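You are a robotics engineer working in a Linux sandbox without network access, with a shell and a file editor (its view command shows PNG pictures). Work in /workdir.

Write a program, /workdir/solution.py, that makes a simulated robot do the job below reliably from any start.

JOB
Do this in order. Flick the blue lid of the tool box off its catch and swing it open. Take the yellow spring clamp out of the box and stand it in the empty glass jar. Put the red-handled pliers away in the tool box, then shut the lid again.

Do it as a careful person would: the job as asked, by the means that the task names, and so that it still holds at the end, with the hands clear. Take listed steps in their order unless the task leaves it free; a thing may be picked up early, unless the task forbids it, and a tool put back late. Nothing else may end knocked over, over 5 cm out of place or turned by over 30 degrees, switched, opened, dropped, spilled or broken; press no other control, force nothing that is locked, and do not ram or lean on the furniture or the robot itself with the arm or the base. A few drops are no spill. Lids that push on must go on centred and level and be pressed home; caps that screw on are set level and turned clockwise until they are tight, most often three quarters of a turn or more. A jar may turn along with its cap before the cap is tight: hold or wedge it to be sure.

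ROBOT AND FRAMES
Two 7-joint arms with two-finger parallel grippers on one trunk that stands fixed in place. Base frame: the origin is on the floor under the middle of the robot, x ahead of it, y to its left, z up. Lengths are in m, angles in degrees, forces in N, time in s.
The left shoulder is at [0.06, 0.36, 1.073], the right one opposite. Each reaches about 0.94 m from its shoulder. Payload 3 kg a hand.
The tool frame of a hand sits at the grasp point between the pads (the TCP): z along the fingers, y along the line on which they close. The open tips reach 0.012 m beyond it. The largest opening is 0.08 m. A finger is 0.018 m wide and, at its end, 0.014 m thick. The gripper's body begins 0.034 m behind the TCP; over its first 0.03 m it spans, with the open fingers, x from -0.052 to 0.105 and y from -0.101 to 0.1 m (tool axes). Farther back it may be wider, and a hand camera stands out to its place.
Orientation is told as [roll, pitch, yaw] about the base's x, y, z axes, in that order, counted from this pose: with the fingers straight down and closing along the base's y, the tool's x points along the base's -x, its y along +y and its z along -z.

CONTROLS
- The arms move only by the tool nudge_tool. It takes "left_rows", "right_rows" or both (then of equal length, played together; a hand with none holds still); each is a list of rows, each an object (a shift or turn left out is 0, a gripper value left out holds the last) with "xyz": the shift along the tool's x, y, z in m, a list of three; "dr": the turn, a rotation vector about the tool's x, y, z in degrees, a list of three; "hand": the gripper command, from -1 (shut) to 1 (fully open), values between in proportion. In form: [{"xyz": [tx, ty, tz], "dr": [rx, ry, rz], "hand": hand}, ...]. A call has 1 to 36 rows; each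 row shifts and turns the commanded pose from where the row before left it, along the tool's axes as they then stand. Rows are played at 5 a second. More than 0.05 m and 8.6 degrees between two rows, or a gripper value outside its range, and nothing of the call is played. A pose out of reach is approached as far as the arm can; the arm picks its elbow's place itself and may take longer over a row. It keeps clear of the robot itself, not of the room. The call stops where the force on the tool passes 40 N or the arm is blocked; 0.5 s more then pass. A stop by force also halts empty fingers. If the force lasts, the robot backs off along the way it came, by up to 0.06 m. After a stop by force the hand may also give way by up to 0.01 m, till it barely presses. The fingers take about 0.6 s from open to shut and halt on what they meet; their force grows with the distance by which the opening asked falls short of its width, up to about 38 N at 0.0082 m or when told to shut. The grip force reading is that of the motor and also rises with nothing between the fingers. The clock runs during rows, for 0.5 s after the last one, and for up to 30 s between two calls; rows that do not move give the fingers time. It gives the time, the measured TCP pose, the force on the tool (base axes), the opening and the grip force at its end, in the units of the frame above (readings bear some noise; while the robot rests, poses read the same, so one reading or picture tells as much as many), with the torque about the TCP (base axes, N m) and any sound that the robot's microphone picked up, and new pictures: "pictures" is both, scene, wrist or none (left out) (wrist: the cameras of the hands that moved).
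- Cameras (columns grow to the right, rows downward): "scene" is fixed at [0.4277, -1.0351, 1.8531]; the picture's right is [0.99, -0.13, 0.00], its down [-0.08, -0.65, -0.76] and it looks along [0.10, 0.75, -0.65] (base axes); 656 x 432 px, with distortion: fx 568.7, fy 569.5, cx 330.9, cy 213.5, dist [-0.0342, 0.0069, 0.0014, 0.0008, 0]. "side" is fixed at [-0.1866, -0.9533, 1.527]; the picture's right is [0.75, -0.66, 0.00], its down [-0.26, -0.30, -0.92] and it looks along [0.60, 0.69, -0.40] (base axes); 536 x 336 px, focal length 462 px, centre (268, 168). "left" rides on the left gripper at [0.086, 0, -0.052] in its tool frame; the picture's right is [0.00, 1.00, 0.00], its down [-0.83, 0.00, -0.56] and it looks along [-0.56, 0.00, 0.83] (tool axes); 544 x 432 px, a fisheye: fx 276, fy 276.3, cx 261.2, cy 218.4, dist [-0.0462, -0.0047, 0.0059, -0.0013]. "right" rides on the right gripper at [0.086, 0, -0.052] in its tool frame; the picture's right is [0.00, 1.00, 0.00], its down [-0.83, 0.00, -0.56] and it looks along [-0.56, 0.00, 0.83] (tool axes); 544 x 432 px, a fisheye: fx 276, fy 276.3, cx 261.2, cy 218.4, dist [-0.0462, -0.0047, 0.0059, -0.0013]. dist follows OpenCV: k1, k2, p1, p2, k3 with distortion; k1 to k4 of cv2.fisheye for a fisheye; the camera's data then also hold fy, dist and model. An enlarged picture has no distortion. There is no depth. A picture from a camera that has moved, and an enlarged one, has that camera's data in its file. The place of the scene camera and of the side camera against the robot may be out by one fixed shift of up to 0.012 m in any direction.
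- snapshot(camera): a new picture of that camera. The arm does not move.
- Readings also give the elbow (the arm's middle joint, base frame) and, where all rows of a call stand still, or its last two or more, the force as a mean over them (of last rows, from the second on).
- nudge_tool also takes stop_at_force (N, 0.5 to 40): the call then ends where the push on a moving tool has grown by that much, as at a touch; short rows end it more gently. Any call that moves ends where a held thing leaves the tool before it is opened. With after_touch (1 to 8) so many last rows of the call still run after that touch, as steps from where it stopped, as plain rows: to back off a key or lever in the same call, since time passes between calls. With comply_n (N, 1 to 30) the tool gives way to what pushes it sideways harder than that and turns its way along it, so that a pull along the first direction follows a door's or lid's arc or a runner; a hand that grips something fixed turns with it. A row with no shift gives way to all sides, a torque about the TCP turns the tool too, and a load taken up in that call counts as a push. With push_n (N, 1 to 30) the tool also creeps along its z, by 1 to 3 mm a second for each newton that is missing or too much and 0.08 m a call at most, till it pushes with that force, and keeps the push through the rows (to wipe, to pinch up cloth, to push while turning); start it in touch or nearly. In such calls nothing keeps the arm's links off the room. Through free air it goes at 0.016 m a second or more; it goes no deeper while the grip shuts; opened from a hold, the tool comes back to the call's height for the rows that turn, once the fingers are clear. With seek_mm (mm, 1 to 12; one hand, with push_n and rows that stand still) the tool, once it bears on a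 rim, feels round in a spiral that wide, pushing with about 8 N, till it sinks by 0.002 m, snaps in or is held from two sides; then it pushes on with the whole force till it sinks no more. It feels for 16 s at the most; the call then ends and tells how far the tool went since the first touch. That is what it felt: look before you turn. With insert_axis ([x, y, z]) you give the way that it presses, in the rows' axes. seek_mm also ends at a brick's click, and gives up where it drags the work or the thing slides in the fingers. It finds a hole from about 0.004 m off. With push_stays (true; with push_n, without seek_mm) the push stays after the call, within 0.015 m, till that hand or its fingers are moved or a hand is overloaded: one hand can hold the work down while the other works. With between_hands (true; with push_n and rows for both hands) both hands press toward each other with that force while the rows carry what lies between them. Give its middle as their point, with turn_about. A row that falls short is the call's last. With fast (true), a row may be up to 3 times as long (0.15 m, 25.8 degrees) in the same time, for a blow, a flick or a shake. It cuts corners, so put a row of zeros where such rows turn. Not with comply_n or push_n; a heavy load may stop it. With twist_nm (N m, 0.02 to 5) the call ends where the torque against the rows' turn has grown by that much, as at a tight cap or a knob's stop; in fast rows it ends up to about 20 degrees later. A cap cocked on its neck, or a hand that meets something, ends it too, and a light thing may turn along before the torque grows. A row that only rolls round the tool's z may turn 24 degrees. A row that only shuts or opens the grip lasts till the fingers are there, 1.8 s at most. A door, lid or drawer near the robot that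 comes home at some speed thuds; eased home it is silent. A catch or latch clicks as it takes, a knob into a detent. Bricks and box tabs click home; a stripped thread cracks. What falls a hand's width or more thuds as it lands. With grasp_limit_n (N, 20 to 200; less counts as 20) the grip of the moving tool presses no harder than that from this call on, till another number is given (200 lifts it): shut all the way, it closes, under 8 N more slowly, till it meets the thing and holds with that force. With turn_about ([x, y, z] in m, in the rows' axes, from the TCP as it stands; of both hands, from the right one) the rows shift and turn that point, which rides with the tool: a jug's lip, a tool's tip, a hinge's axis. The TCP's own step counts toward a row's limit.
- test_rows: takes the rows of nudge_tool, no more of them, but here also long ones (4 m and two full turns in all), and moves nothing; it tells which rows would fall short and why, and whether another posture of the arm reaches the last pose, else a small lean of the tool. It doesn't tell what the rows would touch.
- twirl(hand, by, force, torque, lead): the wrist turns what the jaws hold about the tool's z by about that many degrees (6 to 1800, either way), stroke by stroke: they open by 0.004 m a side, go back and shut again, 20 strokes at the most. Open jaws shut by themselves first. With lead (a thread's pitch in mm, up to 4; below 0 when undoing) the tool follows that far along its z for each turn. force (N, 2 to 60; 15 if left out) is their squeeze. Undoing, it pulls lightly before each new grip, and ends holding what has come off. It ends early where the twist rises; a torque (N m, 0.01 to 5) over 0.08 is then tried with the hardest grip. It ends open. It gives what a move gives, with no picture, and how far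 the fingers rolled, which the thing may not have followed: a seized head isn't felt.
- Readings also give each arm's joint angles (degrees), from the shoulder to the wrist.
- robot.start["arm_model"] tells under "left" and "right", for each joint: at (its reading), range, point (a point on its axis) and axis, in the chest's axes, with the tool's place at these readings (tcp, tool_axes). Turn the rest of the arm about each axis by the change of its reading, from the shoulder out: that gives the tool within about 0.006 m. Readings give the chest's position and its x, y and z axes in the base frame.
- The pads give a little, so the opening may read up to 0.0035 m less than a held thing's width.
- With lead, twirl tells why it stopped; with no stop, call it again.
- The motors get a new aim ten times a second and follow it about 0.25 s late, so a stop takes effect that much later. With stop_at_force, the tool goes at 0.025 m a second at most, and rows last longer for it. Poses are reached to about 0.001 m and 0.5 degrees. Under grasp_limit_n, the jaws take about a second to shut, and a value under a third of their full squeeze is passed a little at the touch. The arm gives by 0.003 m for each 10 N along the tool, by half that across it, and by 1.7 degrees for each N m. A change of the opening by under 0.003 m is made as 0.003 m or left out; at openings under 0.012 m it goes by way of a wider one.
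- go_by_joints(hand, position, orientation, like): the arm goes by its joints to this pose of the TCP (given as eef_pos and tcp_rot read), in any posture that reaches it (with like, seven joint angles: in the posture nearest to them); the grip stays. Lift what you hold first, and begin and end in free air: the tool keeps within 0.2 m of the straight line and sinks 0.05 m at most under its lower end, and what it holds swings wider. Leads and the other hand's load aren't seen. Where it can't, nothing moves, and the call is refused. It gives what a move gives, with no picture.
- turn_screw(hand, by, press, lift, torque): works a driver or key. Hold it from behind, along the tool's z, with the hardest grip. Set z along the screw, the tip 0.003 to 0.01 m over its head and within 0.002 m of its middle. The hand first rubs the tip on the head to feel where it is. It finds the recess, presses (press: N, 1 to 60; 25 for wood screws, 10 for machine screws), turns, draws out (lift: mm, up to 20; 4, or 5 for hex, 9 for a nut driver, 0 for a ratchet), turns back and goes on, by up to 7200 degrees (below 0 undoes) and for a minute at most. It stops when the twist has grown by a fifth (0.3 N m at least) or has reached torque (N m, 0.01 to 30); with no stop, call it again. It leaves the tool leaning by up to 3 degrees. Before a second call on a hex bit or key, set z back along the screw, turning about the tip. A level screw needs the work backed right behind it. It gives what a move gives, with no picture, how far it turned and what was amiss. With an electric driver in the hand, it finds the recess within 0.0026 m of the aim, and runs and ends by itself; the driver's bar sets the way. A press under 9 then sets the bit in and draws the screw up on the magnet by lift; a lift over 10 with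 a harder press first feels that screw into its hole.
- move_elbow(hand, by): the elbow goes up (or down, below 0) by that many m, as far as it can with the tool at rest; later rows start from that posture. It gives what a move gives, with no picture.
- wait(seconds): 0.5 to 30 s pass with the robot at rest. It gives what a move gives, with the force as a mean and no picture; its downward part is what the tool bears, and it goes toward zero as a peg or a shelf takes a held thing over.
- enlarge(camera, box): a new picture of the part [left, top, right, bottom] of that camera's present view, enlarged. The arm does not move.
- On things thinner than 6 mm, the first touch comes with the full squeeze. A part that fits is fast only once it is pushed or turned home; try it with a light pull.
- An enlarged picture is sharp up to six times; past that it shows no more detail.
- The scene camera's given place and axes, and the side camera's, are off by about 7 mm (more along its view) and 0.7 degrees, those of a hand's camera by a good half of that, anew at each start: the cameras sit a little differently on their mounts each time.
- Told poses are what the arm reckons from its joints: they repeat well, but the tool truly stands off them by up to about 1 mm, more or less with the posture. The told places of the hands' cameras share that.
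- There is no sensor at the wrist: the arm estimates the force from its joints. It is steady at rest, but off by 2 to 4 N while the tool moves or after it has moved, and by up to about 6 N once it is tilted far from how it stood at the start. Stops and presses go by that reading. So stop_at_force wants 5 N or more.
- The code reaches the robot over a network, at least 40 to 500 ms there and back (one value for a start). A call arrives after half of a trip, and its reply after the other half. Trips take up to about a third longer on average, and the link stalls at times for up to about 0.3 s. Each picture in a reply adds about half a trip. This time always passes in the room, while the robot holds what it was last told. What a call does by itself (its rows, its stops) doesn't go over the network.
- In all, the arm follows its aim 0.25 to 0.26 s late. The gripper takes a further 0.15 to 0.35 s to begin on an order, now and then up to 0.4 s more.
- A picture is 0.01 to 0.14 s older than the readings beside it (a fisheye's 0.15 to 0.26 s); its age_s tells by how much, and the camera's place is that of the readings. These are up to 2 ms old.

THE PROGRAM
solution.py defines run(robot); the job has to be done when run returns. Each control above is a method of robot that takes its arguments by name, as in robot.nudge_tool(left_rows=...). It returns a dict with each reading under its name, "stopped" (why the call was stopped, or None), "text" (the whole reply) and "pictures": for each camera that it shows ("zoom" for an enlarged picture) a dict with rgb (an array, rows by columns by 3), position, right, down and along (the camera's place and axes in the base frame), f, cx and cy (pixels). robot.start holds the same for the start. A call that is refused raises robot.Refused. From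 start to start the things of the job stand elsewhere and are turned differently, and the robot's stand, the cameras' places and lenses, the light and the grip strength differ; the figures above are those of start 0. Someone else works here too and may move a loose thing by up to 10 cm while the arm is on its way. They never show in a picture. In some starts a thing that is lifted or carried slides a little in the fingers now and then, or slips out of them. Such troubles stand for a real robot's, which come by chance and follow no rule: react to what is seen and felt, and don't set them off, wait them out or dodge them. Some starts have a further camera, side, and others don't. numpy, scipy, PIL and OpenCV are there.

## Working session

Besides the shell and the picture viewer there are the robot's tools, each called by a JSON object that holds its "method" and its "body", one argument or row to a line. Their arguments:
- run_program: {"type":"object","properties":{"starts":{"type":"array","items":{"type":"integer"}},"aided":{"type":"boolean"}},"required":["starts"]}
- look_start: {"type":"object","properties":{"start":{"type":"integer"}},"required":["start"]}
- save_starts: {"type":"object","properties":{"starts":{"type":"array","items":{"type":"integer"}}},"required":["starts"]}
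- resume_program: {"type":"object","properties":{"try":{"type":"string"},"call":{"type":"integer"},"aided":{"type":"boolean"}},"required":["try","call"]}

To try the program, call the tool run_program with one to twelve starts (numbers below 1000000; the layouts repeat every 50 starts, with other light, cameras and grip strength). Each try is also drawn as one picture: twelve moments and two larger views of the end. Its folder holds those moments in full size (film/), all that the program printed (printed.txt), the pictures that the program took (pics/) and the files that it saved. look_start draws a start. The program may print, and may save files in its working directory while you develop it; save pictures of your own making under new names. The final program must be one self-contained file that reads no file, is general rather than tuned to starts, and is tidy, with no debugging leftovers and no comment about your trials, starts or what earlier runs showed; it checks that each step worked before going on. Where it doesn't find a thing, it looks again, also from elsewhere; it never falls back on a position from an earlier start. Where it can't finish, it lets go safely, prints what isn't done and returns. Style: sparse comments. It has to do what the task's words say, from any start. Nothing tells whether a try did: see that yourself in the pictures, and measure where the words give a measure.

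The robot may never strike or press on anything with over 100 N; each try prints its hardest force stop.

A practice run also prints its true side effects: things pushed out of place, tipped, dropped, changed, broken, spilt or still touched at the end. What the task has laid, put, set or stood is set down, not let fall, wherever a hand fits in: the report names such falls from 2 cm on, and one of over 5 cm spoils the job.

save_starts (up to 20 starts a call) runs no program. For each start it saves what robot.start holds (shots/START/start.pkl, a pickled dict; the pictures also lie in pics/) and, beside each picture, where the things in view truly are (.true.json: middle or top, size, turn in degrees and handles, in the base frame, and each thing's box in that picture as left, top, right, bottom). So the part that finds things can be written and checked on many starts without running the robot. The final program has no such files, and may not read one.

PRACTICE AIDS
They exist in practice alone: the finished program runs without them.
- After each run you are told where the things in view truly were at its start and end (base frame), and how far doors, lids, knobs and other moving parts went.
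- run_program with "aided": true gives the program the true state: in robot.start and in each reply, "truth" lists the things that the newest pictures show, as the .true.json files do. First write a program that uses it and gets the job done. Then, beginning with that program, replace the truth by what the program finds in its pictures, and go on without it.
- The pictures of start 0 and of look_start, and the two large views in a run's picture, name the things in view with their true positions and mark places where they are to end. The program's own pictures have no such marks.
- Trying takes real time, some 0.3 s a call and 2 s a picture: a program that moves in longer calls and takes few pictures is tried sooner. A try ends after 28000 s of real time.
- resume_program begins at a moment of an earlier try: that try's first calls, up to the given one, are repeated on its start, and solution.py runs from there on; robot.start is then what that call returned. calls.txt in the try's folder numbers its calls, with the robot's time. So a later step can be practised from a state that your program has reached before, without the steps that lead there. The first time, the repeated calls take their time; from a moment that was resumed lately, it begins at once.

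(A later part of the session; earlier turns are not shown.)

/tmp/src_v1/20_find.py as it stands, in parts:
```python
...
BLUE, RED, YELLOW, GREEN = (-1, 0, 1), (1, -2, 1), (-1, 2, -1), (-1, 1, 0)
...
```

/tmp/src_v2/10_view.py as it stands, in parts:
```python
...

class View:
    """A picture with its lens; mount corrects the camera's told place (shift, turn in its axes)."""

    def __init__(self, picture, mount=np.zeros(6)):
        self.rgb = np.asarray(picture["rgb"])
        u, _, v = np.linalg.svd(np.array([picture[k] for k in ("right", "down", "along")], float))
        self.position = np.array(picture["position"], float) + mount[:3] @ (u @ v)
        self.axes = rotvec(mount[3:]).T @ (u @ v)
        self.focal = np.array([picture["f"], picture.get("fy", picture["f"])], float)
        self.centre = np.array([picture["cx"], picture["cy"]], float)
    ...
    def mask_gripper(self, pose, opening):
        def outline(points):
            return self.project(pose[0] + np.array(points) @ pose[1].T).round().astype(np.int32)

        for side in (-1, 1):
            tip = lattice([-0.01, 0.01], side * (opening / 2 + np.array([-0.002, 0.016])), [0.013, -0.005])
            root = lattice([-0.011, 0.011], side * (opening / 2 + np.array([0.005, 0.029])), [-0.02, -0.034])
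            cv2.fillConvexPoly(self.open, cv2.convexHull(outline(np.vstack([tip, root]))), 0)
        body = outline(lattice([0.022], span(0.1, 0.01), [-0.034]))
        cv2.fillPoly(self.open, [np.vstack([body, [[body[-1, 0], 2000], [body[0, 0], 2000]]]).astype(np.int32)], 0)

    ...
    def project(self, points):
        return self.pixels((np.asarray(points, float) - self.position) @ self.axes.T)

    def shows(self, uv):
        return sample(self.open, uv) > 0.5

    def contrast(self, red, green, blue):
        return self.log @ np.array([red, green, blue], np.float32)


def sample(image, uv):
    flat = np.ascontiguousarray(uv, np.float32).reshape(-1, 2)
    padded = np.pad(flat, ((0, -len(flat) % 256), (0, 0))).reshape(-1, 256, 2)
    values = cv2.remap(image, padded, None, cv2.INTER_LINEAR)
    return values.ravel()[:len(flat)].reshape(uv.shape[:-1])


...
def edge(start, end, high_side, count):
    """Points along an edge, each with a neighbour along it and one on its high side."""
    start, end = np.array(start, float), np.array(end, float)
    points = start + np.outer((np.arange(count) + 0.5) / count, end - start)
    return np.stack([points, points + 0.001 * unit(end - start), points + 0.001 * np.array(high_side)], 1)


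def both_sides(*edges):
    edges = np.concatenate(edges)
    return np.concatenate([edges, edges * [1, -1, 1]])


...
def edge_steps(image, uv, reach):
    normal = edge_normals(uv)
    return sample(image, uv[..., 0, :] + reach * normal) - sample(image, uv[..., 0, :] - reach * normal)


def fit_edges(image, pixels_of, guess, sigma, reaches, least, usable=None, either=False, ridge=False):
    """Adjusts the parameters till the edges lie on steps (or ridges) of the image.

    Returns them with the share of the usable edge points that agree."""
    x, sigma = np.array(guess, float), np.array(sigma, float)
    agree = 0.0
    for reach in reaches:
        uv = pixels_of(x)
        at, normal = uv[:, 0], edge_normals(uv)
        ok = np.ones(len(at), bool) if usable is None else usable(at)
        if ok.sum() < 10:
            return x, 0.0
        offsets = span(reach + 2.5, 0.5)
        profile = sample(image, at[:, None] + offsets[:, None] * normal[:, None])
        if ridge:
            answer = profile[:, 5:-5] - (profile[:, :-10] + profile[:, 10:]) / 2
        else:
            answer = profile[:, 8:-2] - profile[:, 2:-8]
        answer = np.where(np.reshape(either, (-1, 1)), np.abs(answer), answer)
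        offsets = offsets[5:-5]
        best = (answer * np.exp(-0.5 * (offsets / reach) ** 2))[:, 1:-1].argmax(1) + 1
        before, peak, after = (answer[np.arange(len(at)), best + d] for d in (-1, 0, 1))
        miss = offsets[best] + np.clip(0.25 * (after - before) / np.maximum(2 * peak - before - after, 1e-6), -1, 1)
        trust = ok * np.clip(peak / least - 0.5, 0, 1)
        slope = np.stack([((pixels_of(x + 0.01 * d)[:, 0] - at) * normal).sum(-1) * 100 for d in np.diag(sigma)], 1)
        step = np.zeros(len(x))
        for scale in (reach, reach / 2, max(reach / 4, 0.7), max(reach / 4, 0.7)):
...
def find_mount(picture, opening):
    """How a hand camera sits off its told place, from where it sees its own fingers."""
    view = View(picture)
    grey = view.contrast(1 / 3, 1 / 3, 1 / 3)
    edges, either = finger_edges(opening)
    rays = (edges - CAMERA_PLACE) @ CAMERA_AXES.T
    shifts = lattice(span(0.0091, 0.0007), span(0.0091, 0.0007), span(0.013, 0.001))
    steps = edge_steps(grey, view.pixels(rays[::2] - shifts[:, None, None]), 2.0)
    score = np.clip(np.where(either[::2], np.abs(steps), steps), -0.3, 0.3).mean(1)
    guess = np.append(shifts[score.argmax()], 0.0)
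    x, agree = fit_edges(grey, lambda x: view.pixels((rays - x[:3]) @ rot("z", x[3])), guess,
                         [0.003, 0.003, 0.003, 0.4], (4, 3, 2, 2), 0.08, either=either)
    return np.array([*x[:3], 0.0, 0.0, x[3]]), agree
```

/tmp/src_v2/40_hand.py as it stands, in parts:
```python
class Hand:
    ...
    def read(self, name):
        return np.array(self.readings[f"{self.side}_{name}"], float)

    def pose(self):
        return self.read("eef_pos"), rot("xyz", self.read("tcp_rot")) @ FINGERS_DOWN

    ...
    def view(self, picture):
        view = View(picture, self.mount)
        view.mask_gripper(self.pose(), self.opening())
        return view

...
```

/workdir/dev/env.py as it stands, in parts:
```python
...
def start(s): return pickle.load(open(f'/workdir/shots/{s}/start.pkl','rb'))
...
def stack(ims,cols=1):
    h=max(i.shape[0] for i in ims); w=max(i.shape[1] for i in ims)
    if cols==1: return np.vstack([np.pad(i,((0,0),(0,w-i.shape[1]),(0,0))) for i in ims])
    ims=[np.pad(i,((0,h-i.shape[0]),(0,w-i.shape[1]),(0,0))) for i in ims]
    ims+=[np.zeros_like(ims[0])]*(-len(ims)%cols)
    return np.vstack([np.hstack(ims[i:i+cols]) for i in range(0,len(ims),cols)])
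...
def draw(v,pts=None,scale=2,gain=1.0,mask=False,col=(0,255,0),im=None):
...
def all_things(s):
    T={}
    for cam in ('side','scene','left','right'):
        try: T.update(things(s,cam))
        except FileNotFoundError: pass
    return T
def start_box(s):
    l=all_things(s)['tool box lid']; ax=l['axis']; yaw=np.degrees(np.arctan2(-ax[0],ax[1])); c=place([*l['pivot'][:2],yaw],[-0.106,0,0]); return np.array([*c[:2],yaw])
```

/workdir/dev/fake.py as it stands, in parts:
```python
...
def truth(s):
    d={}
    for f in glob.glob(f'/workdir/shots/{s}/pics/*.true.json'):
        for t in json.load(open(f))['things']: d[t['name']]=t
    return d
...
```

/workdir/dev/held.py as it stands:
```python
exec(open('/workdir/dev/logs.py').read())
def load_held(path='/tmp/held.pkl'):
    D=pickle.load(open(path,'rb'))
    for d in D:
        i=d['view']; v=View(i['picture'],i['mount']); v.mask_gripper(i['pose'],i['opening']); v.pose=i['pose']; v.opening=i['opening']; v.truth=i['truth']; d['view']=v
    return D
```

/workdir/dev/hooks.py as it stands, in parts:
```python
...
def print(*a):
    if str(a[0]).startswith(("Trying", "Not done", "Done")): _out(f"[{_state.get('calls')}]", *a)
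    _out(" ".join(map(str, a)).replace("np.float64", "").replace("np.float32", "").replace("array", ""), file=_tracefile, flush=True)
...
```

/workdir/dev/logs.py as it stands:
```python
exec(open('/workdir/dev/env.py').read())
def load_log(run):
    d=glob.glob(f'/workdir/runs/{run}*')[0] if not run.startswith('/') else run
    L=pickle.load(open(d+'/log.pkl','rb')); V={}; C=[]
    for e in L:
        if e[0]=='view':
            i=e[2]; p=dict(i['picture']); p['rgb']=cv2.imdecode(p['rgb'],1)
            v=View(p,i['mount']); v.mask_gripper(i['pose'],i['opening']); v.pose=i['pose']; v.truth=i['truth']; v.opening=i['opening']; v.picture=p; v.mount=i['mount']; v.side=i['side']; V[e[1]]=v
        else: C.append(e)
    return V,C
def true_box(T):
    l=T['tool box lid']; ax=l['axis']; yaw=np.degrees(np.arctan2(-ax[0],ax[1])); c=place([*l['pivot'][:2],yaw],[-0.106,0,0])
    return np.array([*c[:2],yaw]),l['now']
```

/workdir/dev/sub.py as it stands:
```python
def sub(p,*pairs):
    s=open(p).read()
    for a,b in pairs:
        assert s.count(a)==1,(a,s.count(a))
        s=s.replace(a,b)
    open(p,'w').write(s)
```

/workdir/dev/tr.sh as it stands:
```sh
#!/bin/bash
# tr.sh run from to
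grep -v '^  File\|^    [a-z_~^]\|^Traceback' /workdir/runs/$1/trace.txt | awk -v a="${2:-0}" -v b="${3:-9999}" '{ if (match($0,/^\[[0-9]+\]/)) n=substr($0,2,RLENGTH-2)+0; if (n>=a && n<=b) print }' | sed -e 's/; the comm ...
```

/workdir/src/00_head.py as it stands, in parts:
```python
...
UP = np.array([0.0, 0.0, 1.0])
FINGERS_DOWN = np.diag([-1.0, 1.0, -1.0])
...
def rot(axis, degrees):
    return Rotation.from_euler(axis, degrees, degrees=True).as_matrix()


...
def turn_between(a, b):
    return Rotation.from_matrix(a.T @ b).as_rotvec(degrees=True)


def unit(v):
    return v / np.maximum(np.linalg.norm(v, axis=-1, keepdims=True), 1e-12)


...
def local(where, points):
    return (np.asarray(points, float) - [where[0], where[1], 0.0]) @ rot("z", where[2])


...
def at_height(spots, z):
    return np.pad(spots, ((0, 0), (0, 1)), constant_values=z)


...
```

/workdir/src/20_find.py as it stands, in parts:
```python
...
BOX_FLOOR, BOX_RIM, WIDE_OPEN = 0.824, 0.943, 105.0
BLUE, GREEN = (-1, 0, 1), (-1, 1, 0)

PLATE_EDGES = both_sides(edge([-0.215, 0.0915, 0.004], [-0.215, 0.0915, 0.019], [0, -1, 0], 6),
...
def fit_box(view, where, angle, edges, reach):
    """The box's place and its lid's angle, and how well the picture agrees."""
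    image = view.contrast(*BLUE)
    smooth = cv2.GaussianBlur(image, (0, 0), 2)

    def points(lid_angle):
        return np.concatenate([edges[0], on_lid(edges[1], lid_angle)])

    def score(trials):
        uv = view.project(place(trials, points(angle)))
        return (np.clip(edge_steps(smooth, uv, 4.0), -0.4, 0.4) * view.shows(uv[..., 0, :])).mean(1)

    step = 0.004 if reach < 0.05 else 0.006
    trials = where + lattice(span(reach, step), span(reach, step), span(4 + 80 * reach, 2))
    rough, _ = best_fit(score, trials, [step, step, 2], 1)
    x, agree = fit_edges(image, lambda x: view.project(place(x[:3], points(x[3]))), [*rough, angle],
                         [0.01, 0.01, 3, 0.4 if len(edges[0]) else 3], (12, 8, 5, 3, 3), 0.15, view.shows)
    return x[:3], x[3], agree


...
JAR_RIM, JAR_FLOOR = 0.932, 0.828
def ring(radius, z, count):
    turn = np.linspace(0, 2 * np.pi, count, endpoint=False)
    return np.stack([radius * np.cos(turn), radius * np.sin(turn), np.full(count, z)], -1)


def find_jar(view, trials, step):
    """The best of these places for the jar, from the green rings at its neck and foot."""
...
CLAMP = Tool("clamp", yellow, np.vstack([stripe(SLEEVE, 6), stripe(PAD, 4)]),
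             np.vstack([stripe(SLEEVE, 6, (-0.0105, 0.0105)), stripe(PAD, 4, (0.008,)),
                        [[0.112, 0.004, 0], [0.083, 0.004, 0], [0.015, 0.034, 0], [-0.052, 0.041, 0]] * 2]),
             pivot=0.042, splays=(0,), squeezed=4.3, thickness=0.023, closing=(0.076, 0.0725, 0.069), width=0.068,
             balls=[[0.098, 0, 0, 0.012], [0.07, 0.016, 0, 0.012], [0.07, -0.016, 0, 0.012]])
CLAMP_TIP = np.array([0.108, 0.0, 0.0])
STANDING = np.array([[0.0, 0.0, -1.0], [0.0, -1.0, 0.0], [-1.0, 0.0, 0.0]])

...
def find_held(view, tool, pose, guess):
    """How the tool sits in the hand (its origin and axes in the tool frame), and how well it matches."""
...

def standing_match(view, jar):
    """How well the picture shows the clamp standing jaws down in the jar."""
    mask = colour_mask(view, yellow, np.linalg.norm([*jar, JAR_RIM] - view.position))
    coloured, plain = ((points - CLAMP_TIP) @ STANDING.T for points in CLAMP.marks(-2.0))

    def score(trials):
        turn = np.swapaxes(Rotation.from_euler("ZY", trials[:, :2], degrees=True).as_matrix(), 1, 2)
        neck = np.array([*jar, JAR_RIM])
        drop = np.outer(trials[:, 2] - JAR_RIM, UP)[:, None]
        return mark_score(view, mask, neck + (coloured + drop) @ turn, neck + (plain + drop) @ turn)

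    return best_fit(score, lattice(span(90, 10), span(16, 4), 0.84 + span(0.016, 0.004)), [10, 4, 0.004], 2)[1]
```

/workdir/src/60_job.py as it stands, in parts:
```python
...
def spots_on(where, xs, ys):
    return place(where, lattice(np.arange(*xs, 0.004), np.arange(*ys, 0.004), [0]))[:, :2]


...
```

View /tmp/a.png

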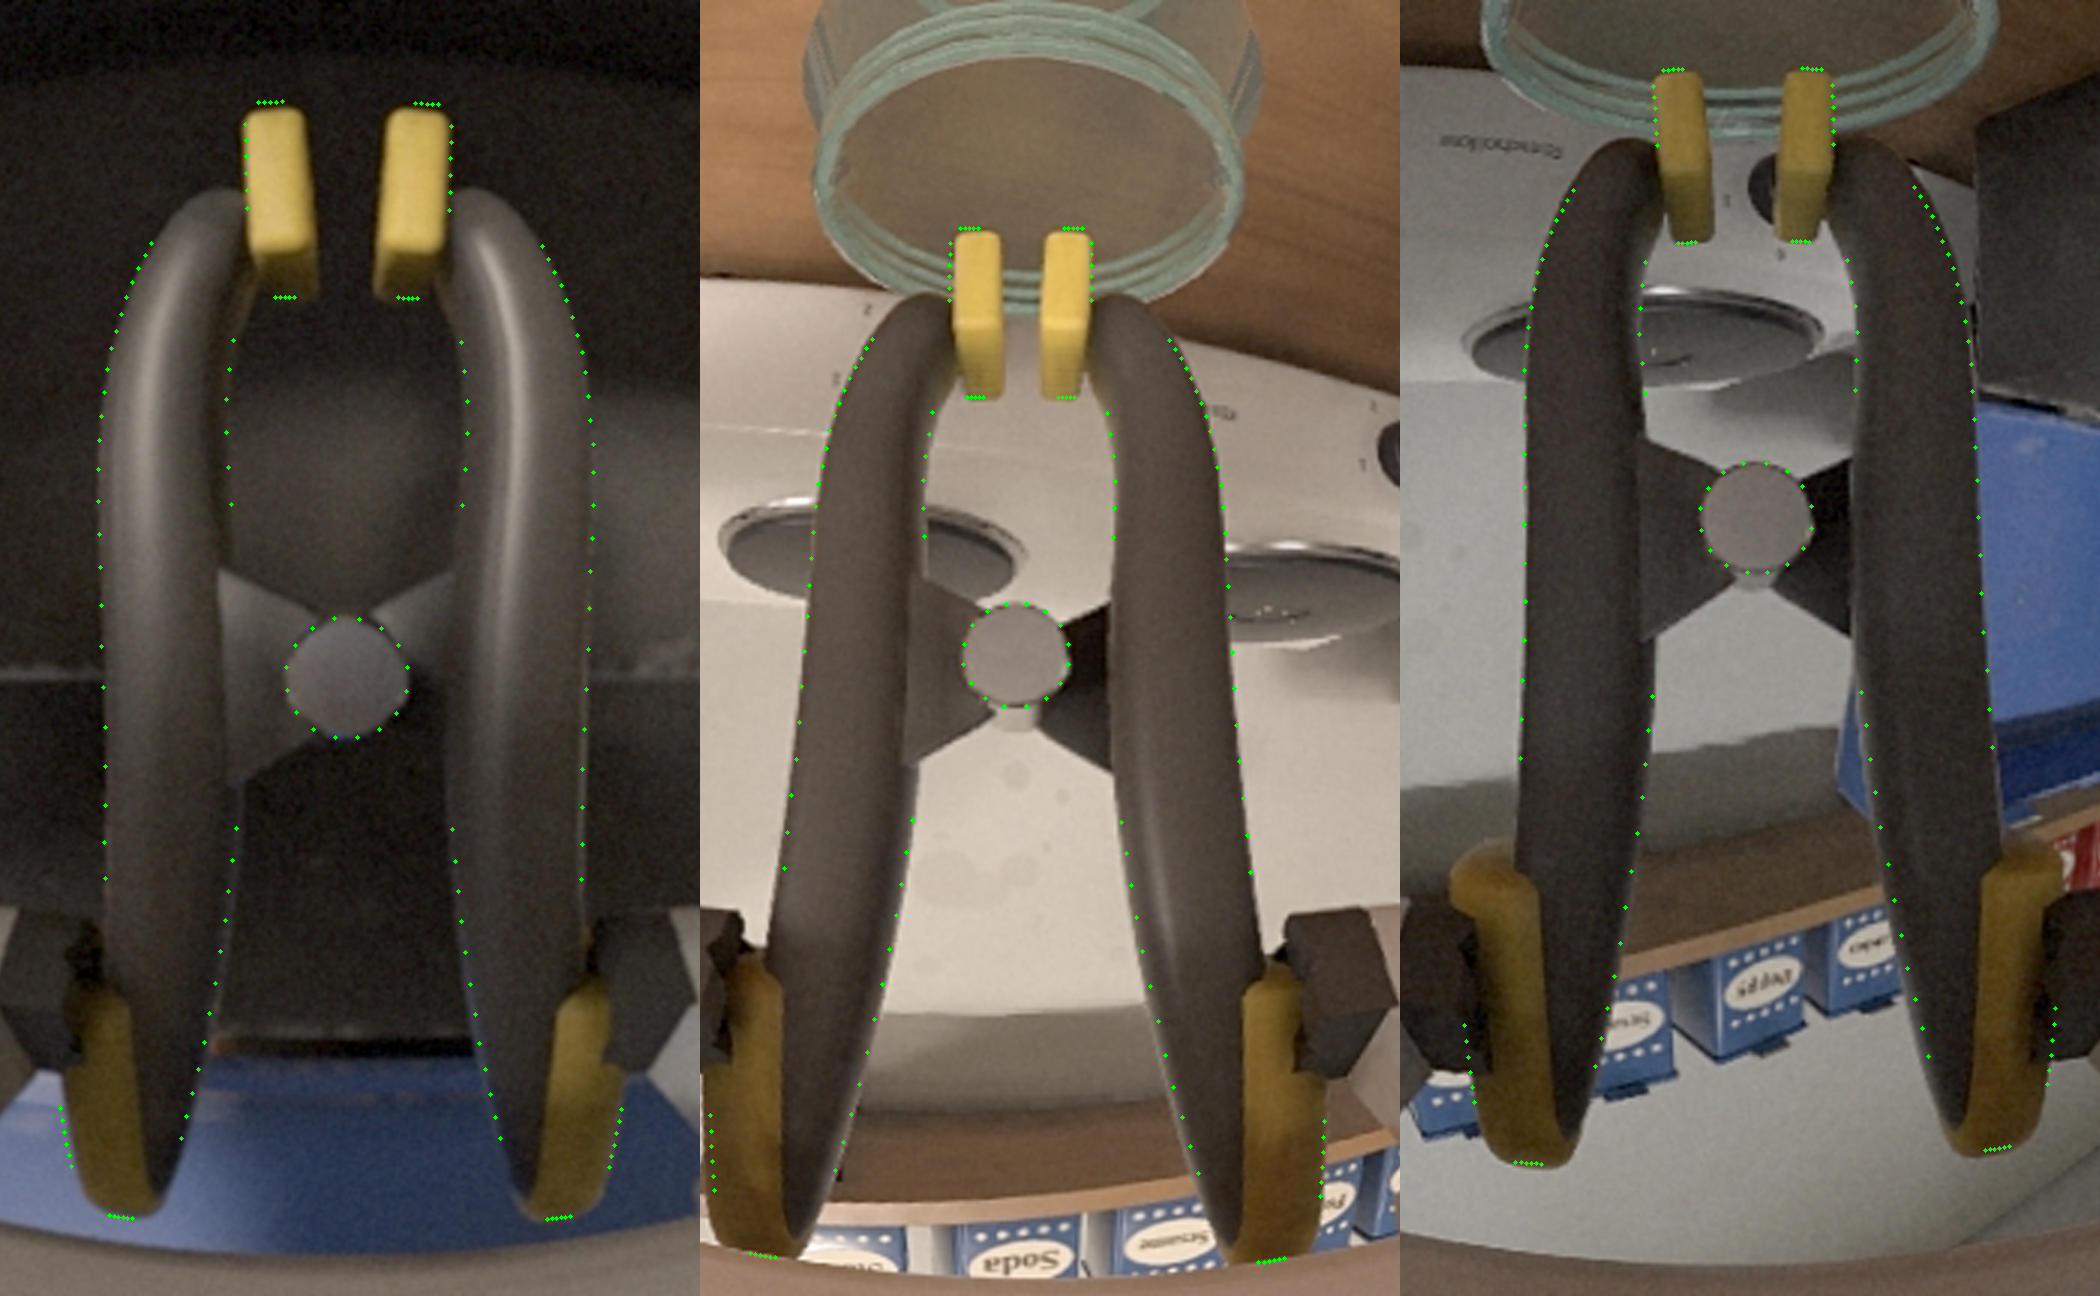

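```bash
cd /workdir && cp -r src /tmp/src_v3 && cat dev/sub.py && python3 - <<'E'
exec(open('/workdir/dev/sub.py').read())
sub('src/10_view.py',
('''    values = cv2.remap(image, padded, None, cv2.INTER_LINEAR)
    return values.ravel()[:len(flat)].reshape(uv.shape[:-1])''',
'''    values = cv2.remap(image, padded, None, cv2.INTER_LINEAR).reshape(-1, *image.shape[2:])
    return values[:len(flat)].reshape(uv.shape[:-1] + image.shape[2:])'''),
('''def both_sides(*edges):''',
'''def outline(corners, z, count):
    """Edges from corner to corner (x, y), for which it doesn't matter which side is the high one."""
    corners = at_height(np.array(corners), z)
    return np.concatenate([edge(a, b, np.cross(unit(b - a), UP), count) for a, b in itertools.pairwise(corners)])


def both_sides(*edges):'''),
('''def fit_edges(image, pixels_of, guess, sigma, reaches, least, usable=None, either=False, ridge=False):
    """Adjusts the parameters till the edges lie on steps (or ridges) of the image.

    Returns them with the share of the usable edge points that agree."""''',
'''def fit_edges(view, tint, pixels_of, guess, sigma, reaches, least, either=False):
    """Adjusts the parameters till the edges lie on steps of their tint in the picture.

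    Returns them with the share of the edge points in sight that agree."""'''),
('''        ok = np.ones(len(at), bool) if usable is None else usable(at)
''','''        ok = view.shows(at)
'''),
('''        profile = sample(image, at[:, None] + offsets[:, None] * normal[:, None])
        if ridge:
            answer = profile[:, 5:-5] - (profile[:, :-10] + profile[:, 10:]) / 2
        else:
            answer = profile[:, 8:-2] - profile[:, 2:-8]
''','''        profile = (sample(view.log, at[:, None] + offsets[:, None] * normal[:, None]) * np.reshape(tint, (-1, 1, 3))).sum(-1)
        answer = profile[:, 8:-2] - profile[:, 2:-8]
'''),
('''    grey = view.contrast(1 / 3, 1 / 3, 1 / 3)
''',''),
('steps = edge_steps(grey, ','steps = edge_steps(view.contrast(*GREY), '),
('fit_edges(grey, lambda','fit_edges(view, GREY, lambda'),
('''        def outline(points):
            return self.project''','''        def drawn(points):
            return self.project'''),
('cv2.convexHull(outline(np.vstack','cv2.convexHull(drawn(np.vstack'),
('body = outline(lattice','body = drawn(lattice'),
('''class View:
''','''GREY, BLUE, GREEN, YELLOW = (1 / 3, 1 / 3, 1 / 3), (-1, 0, 1), (-1, 1, 0), (0.5, 0.5, -1)


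class View:
'''),
)
sub('src/20_find.py',
('''BLUE, GREEN = (-1, 0, 1), (-1, 1, 0)
''',''),
('''    image = view.contrast(*BLUE)
    smooth = cv2.GaussianBlur(image, (0, 0), 2)
''','''    smooth = cv2.GaussianBlur(view.contrast(*BLUE), (0, 0), 2)
'''),
('fit_edges(image, lambda x','fit_edges(view, BLUE, lambda x'),
('(12, 8, 5, 3, 3), 0.15, view.shows)','(12, 8, 5, 3, 3), 0.15)'),
('''STANDING = np''','''CLAMP_YELLOW = np.concatenate([edge([0.107, 0.0068, 0.0112], [0.107, 0.0102, 0.0112], [-1, 0, 0], 5),
                               edge([0.0884, 0.0062, -0.0112], [0.0884, 0.0095, -0.0112], [1, 0, 0], 5),
                               edge([0.091, 0.0106, 0.0112], [0.105, 0.0113, 0.0112], [0, -1, 0], 6),
                               edge([-0.0453, 0.0325, 0.0068], [-0.0453, 0.037, 0.0068], [1, 0, 0], 6),
                               edge([-0.037, 0.0416, 0.0056], [-0.022, 0.0409, 0.0056], [0, -1, 0], 6)])
CLAMP_GREY = np.concatenate([
    outline([(0.01, 0.0313), (0.03, 0.0296), (0.05, 0.0295), (0.066, 0.0298), (0.078, 0.0288), (0.087, 0.0265), (0.094, 0.0236)], 0, 4),
    outline([(-0.034, 0.0254), (-0.015, 0.0201), (0.005, 0.0158), (0.022, 0.0132)], 0, 4),
    outline([(0.057, 0.0133), (0.07, 0.0142), (0.081, 0.0131)], 0, 3),
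    outline(ring(0.0066, 0, 16)[:9, :2] + [0.04, 0], 0.0104, 1)])
STANDING = np'''),
('''def standing_match(view, jar):''','''def fit_clamp(view, pose, rough):
    """The clamp's seat in the hand, closely, from its outline; and how well the picture agrees."""
    half = np.concatenate([CLAMP_YELLOW, CLAMP_GREY]) - [CLAMP.pivot, 0, 0]
    grey = np.tile(np.arange(len(half)) >= len(CLAMP_YELLOW), 2)

    def seat(x):
        return x[:3], rough[1] @ rot("y", x[3]) @ rot("z", x[4])

    def pixels_of(x):
        origin, axes = seat(x)
        points = both_sides(half @ rot("z", x[5]) + [CLAMP.pivot, 0, 0])
        return view.project(pose[0] + (origin + points @ axes.T) @ pose[1].T)

    fits = [fit_edges(view, np.where(grey[:, None], GREY, YELLOW), pixels_of,
                      [*rough[0] - 0.006 * rough[1][:, 2], pitch, 0, 0], [0.006, 0.002, 0.006, 6, 3, 1.5],
                      (12, 8, 6, 4, 3, 2, 2), 0.15, grey) for pitch in (0, 5, 10)]
    x, agree = max(fits, key=lambda fit: fit[1])
    return seat(x), agree


def standing_match(view, jar):'''),
)
E
cat > /tmp/v3.py <<'E'
exec(open('/workdir/dev/held.py').read())
D=load_held()
for d in D:
    v=d['view']; t=time.time()
    r,m=find_held(v,CLAMP,v.pose,d['guess']); t1=time.time()
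    s,a=fit_clamp(v,v.pose,r)
    o,S=d['seat']
    e=lambda s:(S.T@(s[0]+s[1]@CLAMP_TIP-o-S@CLAMP_TIP)*1000).round(1)
    print(d['run'][-10:],d['tag'],'rough %.2f'%m,e(r),turn_between(S,r[1]).round(1),'fine %.2f'%a,e(s),turn_between(S,s[1]).round(1),'%.2f %.2f'%(t1-t,time.time()-t1))
E
python3 /tmp/v3.py
```

```text
def sub(p,*pairs):
    s=open(p).read()
    for a,b in pairs:
        assert s.count(a)==1,(a,s.count(a))
        s=s.replace(a,b)
    open(p,'w').write(s)
30_start22 10 rough 0.90 [-5.2 -1.  18.7] [ 0.  -6.9 -0.6] fine 0.70 [-0.2 -0.2  2. ] [ 0.1 -0.8 -0.3] 0.11 0.03
30_start22 11 rough 0.94 [-5.4 -1.  17.9] [ 0.  -6.2 -0.6] fine 0.72 [-0.6 -1.3  1.5] [ 0.1 -1.  -0.7] 0.11 0.03
30_start22 12 rough 0.82 [-6.9 -0.3 19.7] [ 0.  -7.3 -0.2] fine 0.90 [-0.5 -1.1 -1.4] [ 0.   0.8 -0.8] 0.12 0.03
30_start22 13 rough 0.83 [-7.1 -0.7 19.9] [ 0.  -7.5 -0.4] fine 0.87 [-0.5 -1.1  0. ] [ 0.  -0.2 -0.7] 0.13 0.03
30_start45 10 rough 0.75 [-1.4 -0.7 10.2] [ 0.  -1.8 -0.4] fine 0.85 [-0.6 -0.2 -0.3] [ 0.   0.4 -0.3] 0.12 0.03
30_start45 11 rough 0.74 [ 0.5 -0.7  9.4] [ 0.  -1.2 -0.4] fine 0.78 [ 0.8 -0.5  0.9] [ 0.  -1.3 -0.3] 0.12 0.03
30_start45 12 rough 0.68 [-0.6 -1.8 10.3] [ 0.  -1.2 -0.9] fine 0.86 [ 0.7 -0.1 -0.4] [ 0.   0.2 -0.1] 0.11 0.03
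30_start45 13 rough 0.69 [ 0.  -1.4  9.9] [ 0.  -1.  -0.7] fine 0.91 [ 1.  -0.5  0.1] [ 0.   0.  -0.2] 0.10 0.03
30_start43 11 rough 0.84 [ 1.7 -1.5  6.1] [-0.   0.2 -0.7] fine 0.80 [ 0.4 -0.2  0.4] [-0.   0.1 -0.1] 0.10 0.03
30_start43 12 rough 0.89 [-1.  -1.8  9.7] [ 0.  -1.2 -0.9] fine 0.83 [-0.7 -2.6 -0.4] [ 0.  -0.5 -1. ] 0.11 0.03
30_start43 13 rough 0.85 [-2.  -1.8 11.7] [-0.  -2.1 -0.9] fine 0.84 [-0.7 -2.3 -1.4] [ 0.   0.2 -0.7] 0.11 0.03
30_start43 14 rough 0.86 [-2.8 -1.8 12.7] [-0.  -2.9 -0.9] fine 0.84 [-0.6 -2.  -1.6] [ 0.   0.4 -0.8] 0.12 0.03
030_start3 10 rough 0.80 [-6.5  1.1 17.3] [-0.  -6.5  0.6] fine 0.84 [1.2 1.  0.2] [-0.1  0.2 -0. ] 0.11 0.03
030_start3 11 rough 0.90 [-8.7  0.8 19.3] [-0.  -9.   0.4] fine 0.81 [1.1 0.5 1.5] [-0.  -1.1  0.2] 0.11 0.03
030_start3 12 rough 0.89 [-7.2  1.1 17.5] [-0.  -7.8  0.6] fine 0.89 [1.1 0.5 1. ] [-0.1 -0.2  0.1] 0.12 0.03
030_start3 13 rough 0.88 [-7.9  0.8 18.4] [-0.  -7.7  0.4] fine 0.88 [1.  1.2 0.3] [-0.   0.3  0.4] 0.12 0.03
030_start1 10 rough 0.85 [-2.  -2.8  3.8] [-0.   0.5 -1.5] fine 0.75 [-0.2 -1.   1.5] [-0.  -0.2 -0.8] 0.12 0.03
030_start1 11 rough 0.94 [-4.4 -1.7 11.9] [-0.  -2.8 -0.9] fine 0.83 [-0.6 -1.6  2.7] [-0.  -0.9 -0.7] 0.12 0.03
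030_start1 12 rough 0.75 [-6.5 -1.  16.7] [-0.1 -5.6 -0.6] fine 0.93 [-0.5 -1.   1.9] [-0.  -0.5 -0.7] 0.12 0.03
030_start1 13 rough 0.71 [-5.  -1.7 14.3] [-0.  -3.8 -0.9] fine 0.92 [-0.1 -0.9  1.2] [-0.   0.  -0.7] 0.11 0.03
030_start2 10 rough 0.84 [-0.5 -0.7 12.4] [ 0.  -2.7 -0.4] fine 0.88 [0.4 0.1 1.3] [ 0.   0.2 -0.4] 0.10 0.03
030_start2 11 rough 0.85 [-1.5 -1.1 14.4] [ 0.  -3.6 -0.6] fine 0.80 [ 0.6 -1.4  2.9] [ 0.  -1.  -0.5] 0.11 0.03
030_start2 12 rough 0.81 [-3.1 -1.1 11.5] [ 0.  -2.7 -0.6] fine 0.92 [-0.6 -1.2  0.4] [ 0.  -0.3 -0.5] 0.11 0.03
030_start2 13 rough 0.81 [-3.6 -1.4 12.4] [ 0.  -2.8 -0.7] fine 0.90 [-1.1 -1.1  1.1] [ 0.  -0.3 -0.7] 0.12 0.03
28_start45 10 rough 0.83 [-1.  -1.4  8.6] [ 0.  -1.1 -0.7] fine 0.84 [-0.1 -0.6 -0.4] [ 0.   0.  -0.6] 0.11 0.03
28_start45 11 rough 0.83 [-0.4 -1.4  9.3] [ 0.  -0.7 -0.7] fine 0.77 [ 0.8 -0.6  0.2] [ 0.  -0.  -0.6] 0.11 0.03
28_start45 12 rough 0.72 [-2.4 -1.8 10. ] [ 0.  -1.1 -0.9] fine 0.94 [-0.4 -0.9 -1. ] [ 0.   0.6 -0.6] 0.11 0.03
28_start45 13 rough 0.73 [-2.4 -1.8 11.2] [ 0.  -2.  -0.9] fine 0.94 [-0.1 -0.8 -0.4] [ 0.   0.2 -0.6] 0.12 0.03
28_start43 11 rough 0.86 [ 0.9 -1.4  6. ] [-0.   0.7 -0.7] fine 0.79 [-0.3  0.1 -0.2] [-0.   0.7 -0.2] 0.11 0.03
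28_start43 12 rough 0.90 [-1.9 -0.4 11.5] [ 0.  -2.2 -0.2] fine 0.78 [-1.1 -0.8 -0.4] [ 0.  -0.2 -0.2] 0.11 0.03
28_start43 13 rough 0.80 [-2.6 -1.  12. ] [ 0.  -2.5 -0.6] fine 0.90 [-0.7 -1.4 -1.7] [ 0.   0.6 -0.4] 0.11 0.03
28_start43 14 rough 0.84 [-2.5 -1.1 12.9] [-0.  -2.6 -0.6] fine 0.88 [-0.7 -1.3 -1.1] [-0.   0.4 -0.4] 0.11 0.03
028_start3 10 rough 0.77 [-0.1 -2.8  8. ] [ 0.  -0.8 -1.5] fine 0.70 [ 0.3 -0.8  0.4] [ 0.   0.  -0.6] 0.10 0.03
028_start3 11 rough 0.88 [-2.1 -2.1 13.2] [-0.1 -3.5 -1.1] fine 0.77 [-0.4 -2.   1.5] [-0.  -1.4 -1.1] 0.10 0.03
028_start3 12 rough 0.76 [ 0.5 -2.5  7.2] [-0.  -0.4 -1.3] fine 0.86 [-0.6 -2.6 -0.4] [-0.   0.3 -1.4] 0.11 0.03
028_start3 13 rough 0.76 [ 1.2 -2.5  6.9] [-0.  -0.  -1.3] fine 0.89 [-0.3 -2.6  0.5] [-0.  -0.3 -1.3] 0.12 0.03
```

```bash
cd /workdir && cat > dev/jarcheck.py <<'E'
exec(open('/workdir/dev/logs.py').read())
for run in sys.argv[1:]:
    V,C=load_log(os.path.abspath(run)) if (os:=__import__('os')) else 0
    for e in C:
        if e[0]!='find_jar': continue
        v=V[e[1]]; j=v.truth.get('preserving jar')
        if not j: continue
        h=unit(v.pose[1][:2,0]+v.pose[1][:2,2]) if v.pose[1][2,2]>-0.7 else None
        print(run[-12:],e[1],'err',((e[3][0]-j['centre'][:2])*1000).round(1),'match %.3f'%e[3][1],'z %.3f'%v.pose[0][2],'n',len(e[2][0]))
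E
python3 dev/jarcheck.py runs/030_* runs/028_*; W=230 dev/tr.sh 030_start1 30 58
```

```text
s/030_start1 1 err [-1.6 -0.8] match 0.081 z 1.323 n 20021
s/030_start1 11 err [-1.1 -0. ] match 0.052 z 1.100 n 3630
s/030_start1 13 err [-0.6  1.7] match 0.030 z 1.043 n 289
s/030_start2 1 err [-6.3  0.6] match 0.068 z 1.331 n 20021
s/030_start2 11 err [-2.2 -0.8] match 0.089 z 1.100 n 4426
s/030_start2 13 err [-1.7 -1.5] match 0.094 z 1.049 n 289
/030_start22 1 err [-1.6  4.2] match 0.064 z 1.383 n 20021
/030_start22 11 err [-2.3  0.4] match 0.074 z 1.100 n 3829
/030_start22 13 err [-0.6 -2.1] match 0.094 z 1.044 n 289
s/030_start3 1 err [-5.1  2.6] match 0.071 z 1.351 n 20021
s/030_start3 11 err [-1.9 -0.5] match 0.086 z 1.100 n 4586
s/030_start3 13 err [-0.9  0.2] match 0.087 z 1.057 n 289
/030_start43 1 err [505.4 571.7] match 0.048 z 1.316 n 20021
/030_start43 3 err [ 0.3 -0.8] match 0.077 z 1.120 n 20021
/030_start43 12 err [1.2 1.4] match 0.066 z 1.100 n 4274
/030_start43 14 err [2.  0.2] match 0.062 z 1.048 n 289
/030_start45 1 err [-0.2  0.4] match 0.079 z 1.330 n 20021
/030_start45 11 err [-0.7 -0.1] match 0.108 z 1.099 n 4579
/030_start45 13 err [-3.2 -1.6] match 0.094 z 1.051 n 289
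/028_start22 1 err [-1.6  4.2] match 0.064 z 1.383 n 20021
s/028_start3 1 err [-5.1  2.6] match 0.071 z 1.351 n 20021
s/028_start3 11 err [-2.3 -0.9] match 0.064 z 1.100 n 4589
s/028_start3 13 err [-1.8 -0.9] match 0.074 z 1.047 n 289
/028_start43 1 err [505.4 571.7] match 0.047 z 1.316 n 20021
/028_start43 3 err [ 0.8 -0.3] match 0.079 z 1.120 n 20021
/028_start43 12 err [0.  0.3] match 0.061 z 1.099 n 4285
/028_start43 14 err [4.5 0.3] match 0.058 z 1.049 n 289
/028_start45 1 err [-0.2  0.4] match 0.079 z 1.330 n 20021
/028_start45 11 err [-0.8 -0.4] match 0.081 z 1.101 n 4575
/028_start45 13 err [-0.8 -1.2] match 0.095 z 1.048 n 289
[30] nudge right t=63.6 [0.6894, -0.0365, 0.869] [0.0, 5.2, 13.6] F [0.2, -1.6, 1.0] op 0.0799 0.2 q [17, 45, 14, 82, -10, 60, 18]
[31] nudge right t=65.6 [0.6899, -0.037, 0.8407] [0.0, 5.2, 13.6] F [-0.7, 0.1, 0.7] op 0.0799 0.0 q [17, 48, 13, 82, -10, 57, 19]
[32] nudge right t=67.0 [0.6961, -0.0347, 0.8411] [0.0, 5.2, 13.6] F [-0.8, -0.9, 1.9] op 0.0799 0.1 q [17, 49, 13, 79, -10, 58, 18]
[33] nudge right t=68.4 [0.696, -0.0352, 0.8407] [0.0, 5.2, 13.5] F [-0.6, -0.3, 2.1] op 0.067 9.9 q [17, 49, 13, 79, -10, 58, 18] stopped in row 4 (right hand): the held thing left the tool
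[34] nudge right t=69.6 [0.696, -0.0354, 0.8407] [0.0, 5.2, 13.5] F [-0.7, -0.5, 1.8] op 0.067 10.5 q [17, 49, 13, 79, -10, 58, 18]
[35] nudge right t=72.5 [0.7078, -0.0321, 0.9795] [0.0, 5.2, 13.6] F [-1.6, -0.7, -1.3] op 0.067 10.0 q [17, 42, 14, 71, -8, 74, 17]
[36] look right lid: [0.842, 0.05, 1.038] now=103.6; clamp: [0.682, -0.06, 0.966] yaw=-163.0 tilt=11 foot=[0.94, 0.992]
 > find_held 10 ['clamp'] (([0.0007, 0. , 0.0027]), ([-16.75, 1.5 , 0. ]), (0.8548681962119209))
[37] nudge right t=75.0 [0.7075, -0.0316, 1.0806] [0.0, 5.2, 13.5] F [-0.1, 0.1, -0.9] op 0.067 9.9 q [18, 40, 14, 58, -8, 88, 17]
== aim_at_jar
[38] nudge right t=79.6 [0.5876, -0.4307, 1.0998] [0.1, -24.9, 45.4] F [0.2, 1.8, -0.8] op 0.067 10.0 q [-10, -10, -3, 130, 27, 50, -74]
 travel right [-12. -10. -0. 130. 28. 50. -74.] True
[39] look right clamp: [0.588, -0.459, 1.071] yaw=-130.0 tilt=43 foot=[1.01, 1.132]
 > find_held 11 ['clamp'] (([-0.0006, -0. , 0.0008]), ([-15.2499, 0.937 , -0.0393]), (0.9419681817054748))
 > find_jar 11 [] (([ 0.5489, -0.363 ]), (0.05166400614238921))
[40] nudge right t=82.8 [0.5482, -0.3631, 1.0642] [-2.6, -74.6, 47.7] F [0.9, -1.1, -1.7] op 0.067 10.5 q [1, -15, -16, 150, 99, 55, -136]
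[41] look right clamp: [0.57, -0.372, 1.031] yaw=-13.0 tilt=93 foot=[0.954, 1.109]
 > find_held 12 ['clamp'] (([-0.0026, -0. , 0.0004]), ([-12.7501, 0.5594, -0.0801]), (0.7543694662941827))
[42] nudge right t=84.5 [0.5482, -0.3636, 1.0432] [-2.7, -77.2, 47.9] F [1.6, -0.5, -1.8] op 0.067 10.2 q [1, -11, -17, 151, 103, 60, -142]
[43] look right clamp: [0.57, -0.371, 1.011] yaw=8.0 tilt=95 foot=[0.933, 1.089]
 > find_held 13 ['clamp'] (([-0.0019, -0. , -0.0005]), ([-13.9997, 0.936 , -0.0679]), (0.7087112582948473))
 > find_jar 13 [] (([ 0.5494, -0.3613]), (0.030272257328033448))
== stand_clamp
[44] nudge right t=88.9 [0.5485, -0.3631, 0.9662] [-4.3, -76.2, 49.4] F [2.2, -0.7, -1.0] op 0.067 10.7 q [1, 1, -18, 150, 108, 65, -153]
[45] nudge right t=90.9 [0.5486, -0.3633, 0.9658] [-4.1, -75.9, 49.3] F [1.3, -1.4, -0.4] op 0.0538 33.2 q [1, 1, -18, 150, 108, 65, -153]
[46] nudge right t=92.6 [0.5487, -0.3629, 0.9459] [-4.3, -75.9, 49.5] F [1.7, -0.7, -0.2] op 0.0538 33.6 q [0, 5, -18, 150, 110, 67, -155]
[47] nudge right t=96.4 [0.5489, -0.3626, 0.9462] [-4.1, -75.9, 49.3] F [1.5, -0.1, -0.2] op 0.0794 0.0 q [0, 5, -18, 150, 109, 67, -155]
[48] nudge right t=98.0 [0.5488, -0.3628, 0.9646] [-4.0, -75.8, 49.2] F [1.3, 1.1, -1.1] op 0.0794 0.1 q [1, 1, -18, 150, 108, 65, -153]
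[49] nudge right t=100.0 [0.5488, -0.3628, 0.9642] [-3.8, -75.8, 49.1] F [1.0, 0.8, -1.5] op 0.0551 33.3 q [1, 1, -18, 150, 108, 65, -153]
[50] nudge right t=101.6 [0.5494, -0.3626, 0.9563] [-4.1, -75.8, 49.3] F [1.8, -0.7, 0.0] op 0.0551 33.3 q [0, 3, -18, 150, 109, 66, -154] stopped in row 4 (right hand): the force on the tool changed by as much as was asked; the c
[51] nudge right t=104.7 [0.5488, -0.3623, 0.957] [-4.2, -75.8, 49.5] F [0.7, 0.9, -0.2] op 0.0796 0.1 q [0, 3, -18, 150, 109, 65, -154]
[52] nudge right t=106.4 [0.5092, -0.4013, 0.9596] [-3.8, -76.2, 48.9] F [1.6, 0.4, -0.1] op 0.0796 0.0 q [-4, -1, -22, 154, 101, 69, -154]
[53] look right clamp: [0.568, -0.372, 0.905] yaw=-52.0 tilt=89 foot=[0.828, 0.983]; jar: [0.553, -0.359, 0.876] yaw=86.0 tilt=0 foot=[0.82, 0.932]
 > standing_match 14 [] 0.68371046
[54] nudge right t=109.2 [0.5095, -0.4019, 1.0804] [-3.5, -76.2, 48.7] F [0.8, 0.5, -1.2] op 0.0796 0.0 q [-5, -21, -19, 154, 91, 60, -134]
== stow_pliers
== locate
[55] nudge right t=112.9 [0.3385, -0.4002, 1.3305] [-0.1, 0.0, 44.8] F [-0.9, 0.8, 1.2] op 0.0796 0.0 q [-27, -44, 10, 118, 7, 105, -63]
 travel right [-24. -44. 8. 118. 6. 105. -62.] True
[56] nudge left t=115.8 [0.6203, 0.4299, 1.1197] [0.0, 0.2, 0.2] F [-1.1, 0.9, 1.6] op 0.08 0.1 q [1, 1, -8, 110, 0, 69, -7]
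 travel left [ 2. 1. -9. 110. 0. 69. -7.] True
[57] look left 
 > find_lying 15 ['pliers'] (([ 0.5968, 0.417 , 300.625 ]), (0.91698456))
== hover
[58] nudge left t=120.0 [0.5965, 0.4164, 0.9749] [-0.1, -0.4, -59.8] F [1.6, -0.1, 2.4] op 0.08 0.1 q [0, 6, -6, 127, 1, 48, -67]
 travel left [ 1. 6. -7. 127. 1. 47. -66.] True
```

```bash
cd /workdir && ls runs | tr '\n' ' '; ls shots | wc -l; cat > dev/jardata.py <<'E'
exec(open('/workdir/dev/logs.py').read())
import os
def jar_views():
    out=[]
    for s in sorted(map(int,os.listdir('/workdir/shots'))):
        st=start(s); T=all_things(s)
        if 'preserving jar' not in T: continue
        h='right'; m=find_mount(st['pictures'][h],st[h+'_opening'])[0]
        v=View(st['pictures'][h],m); pose=np.array(st[h+'_eef_pos']),rot('xyz',st[h+'_tcp_rot'])@FINGERS_DOWN; v.mask_gripper(pose,0.08); v.pose=pose
        out.append((f's{s}',v,np.array(T['preserving jar']['centre'][:2]),start_box(s),'survey'))
    for d in sorted(glob.glob('/workdir/runs/*/log.pkl')):
        d=os.path.dirname(d); s=int(d.split('start')[1].split('_')[0])%50
        try: V,C=load_log(d)
        except Exception as e: continue
        for e in C:
            if e[0]!='find_jar' or e[1]<=2: continue
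            v=V[e[1]]; j=v.truth.get('preserving jar')
            if not j or j.get('tilt',0)>5: continue
            out.append((d[-11:]+f':{e[1]}',v,np.array(j['centre'][:2]),start_box(s),'close' if len(e[2][0])==289 else 'watch'))
    return out
E
cat > /tmp/v4.py <<'E'
exec(open('/workdir/dev/jardata.py').read())
J=jar_views()
rows=[]
for name,v,jar,box,kind in J:
    spots=spots_on(box,(-0.19,0.14),(-0.76,0.76)); spots=spots[(np.abs(local(box,at_height(spots,0))[:,:2])>[0.138,0.23]).any(1)]
    d=np.linalg.norm(spots-jar,axis=1)
    if kind!='survey': spots,d=spots[d<0.2],d[d<0.2]
    t=find_jar(v,spots[d<0.012],0.004); f=find_jar(v,spots[d>0.035],0.004)
    rows.append((kind,name,t[1],f[1],np.linalg.norm(t[0]-jar),np.linalg.norm(f[0]-jar)))
for kind in ('survey','watch','close'):
    R=[r for r in rows if r[0]==kind]; t=np.array([r[2] for r in R]); f=np.array([r[3] for r in R])
    print(kind,len(R),'true',np.sort(t)[:8].round(3),np.median(t).round(3),'false',np.sort(f)[-8:].round(3),np.median(f).round(3),'ratio',np.sort(t/f)[:8].round(2))
E
time python3 /tmp/v4.py
```

```text
004_start0 005_start0 006_start0 007_start0 008_start0 009_start0 010_start0 011_start0 011_start2 011_start7 012_start0 013_start0 014_start0 015_start0 016_start0 017_start0 018_start0 019_start0 020_start0 021_start0 022_start0 023_start2 023_start22 023_start27 023_start3 023_start43 023_start45 024_start0 025_start27 026_start27 027_start27 028_start22 028_start3 028_start43 028_start45 029_start45 030_start1 030_start2 030_start22 030_start3 030_start43 030_start45 50
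survey 50 true [0.038 0.057 0.06  0.06  0.062 0.062 0.062 0.062] 0.071 false [0.041 0.042 0.042 0.042 0.043 0.043 0.047 0.051] 0.034 ratio [0.81 1.47 1.51 1.67 1.77 1.78 1.79 1.79]
watch 21 true [0.042 0.044 0.052 0.054 0.056 0.057 0.06  0.064] 0.068 false [0.029 0.032 0.032 0.034 0.039 0.049 0.053 0.058] 0.026 ratio [1.12 1.15 1.19 1.37 1.44 1.85 2.01 2.08]
close 9 true [0.03  0.058 0.062 0.074 0.087 0.094 0.094 0.094] 0.087 false [0.025 0.025 0.027 0.029 0.03  0.031 0.033 0.049] 0.029 ratio [1.05 1.9  1.91 1.91 3.01 3.03 3.26 3.76]
real	0m25.924s
user	0m23.938s
sys	0m2.369s
```

```bash
cd /workdir && cat >> /tmp/v4.py <<'E'
order=np.argsort([r[2]/r[3] for r in rows])[:8]
ims=[]
for k in order:
    name,v,jar,box,kind=J[k]; print(rows[k])
    im=draw(v,scale=1); g=v.contrast(*GREEN)
    size=0.003*v.focal[0]/np.linalg.norm([*jar,JAR_RIM]-v.position)
    r=cv2.GaussianBlur(g,(0,0),max(0.4*size,0.5))-cv2.GaussianBlur(g,(0,0),2*size)
    ims+=[im,cv2.cvtColor(np.clip(128+r*800,0,255).astype(np.uint8),cv2.COLOR_GRAY2BGR)]
cv2.imwrite('/tmp/a.png',stack(ims,4))
E
python3 /tmp/v4.py
```

```text
survey 50 true [0.038 0.057 0.06  0.06  0.062 0.062 0.062 0.062] 0.071 false [0.041 0.042 0.042 0.042 0.043 0.043 0.047 0.051] 0.034 ratio [0.81 1.47 1.51 1.67 1.77 1.78 1.79 1.79]
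watch 21 true [0.042 0.044 0.052 0.054 0.056 0.057 0.06  0.064] 0.068 false [0.029 0.032 0.032 0.034 0.039 0.049 0.053 0.058] 0.026 ratio [1.12 1.15 1.19 1.37 1.44 1.85 2.01 2.08]
close 9 true [0.03  0.058 0.062 0.074 0.087 0.094 0.094 0.094] 0.087 false [0.025 0.025 0.027 0.029 0.03  0.031 0.033 0.049] 0.029 ratio [1.05 1.9  1.91 1.91 3.01 3.03 3.26 3.76]
('survey', 's43', np.float64(0.03790770371754964), np.float64(0.04702490284329369), np.float64(0.004168102256957452), np.float64(0.763062084376863))
('close', '/030_start1:13', np.float64(0.03010423978169759), np.float64(0.02859878937403361), np.float64(0.0004999999999997229), np.float64(0.13975067083917686))
('watch', '/023_start2:12', np.float64(0.044197237491607665), np.float64(0.03948687712351481), np.float64(0.001581138830084068), np.float64(0.14003570973148238))
('watch', '030_start43:12', np.float64(0.06605301584516253), np.float64(0.05760564009348552), np.float64(0.001865669896519036), np.float64(0.17011032628465908))
('watch', '/028_start3:11', np.float64(0.0636057002203805), np.float64(0.05347745418548584), np.float64(0.002692582403566976), np.float64(0.13991515286058204))
('watch', '/022_start0:9', np.float64(0.06666744890667144), np.float64(0.04855061239666409), np.float64(0.0033541019662497373), np.float64(0.13979449202311242))
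('watch', '023_start22:12', np.float64(0.04202091693878174), np.float64(0.02911332845687866), np.float64(0.0035355339059325447), np.float64(0.06762396025078667))
('survey', 's28', np.float64(0.0628162735984439), np.float64(0.04266402267274402), np.float64(0.006946221994724952), np.float64(1.0029403023111607))
```

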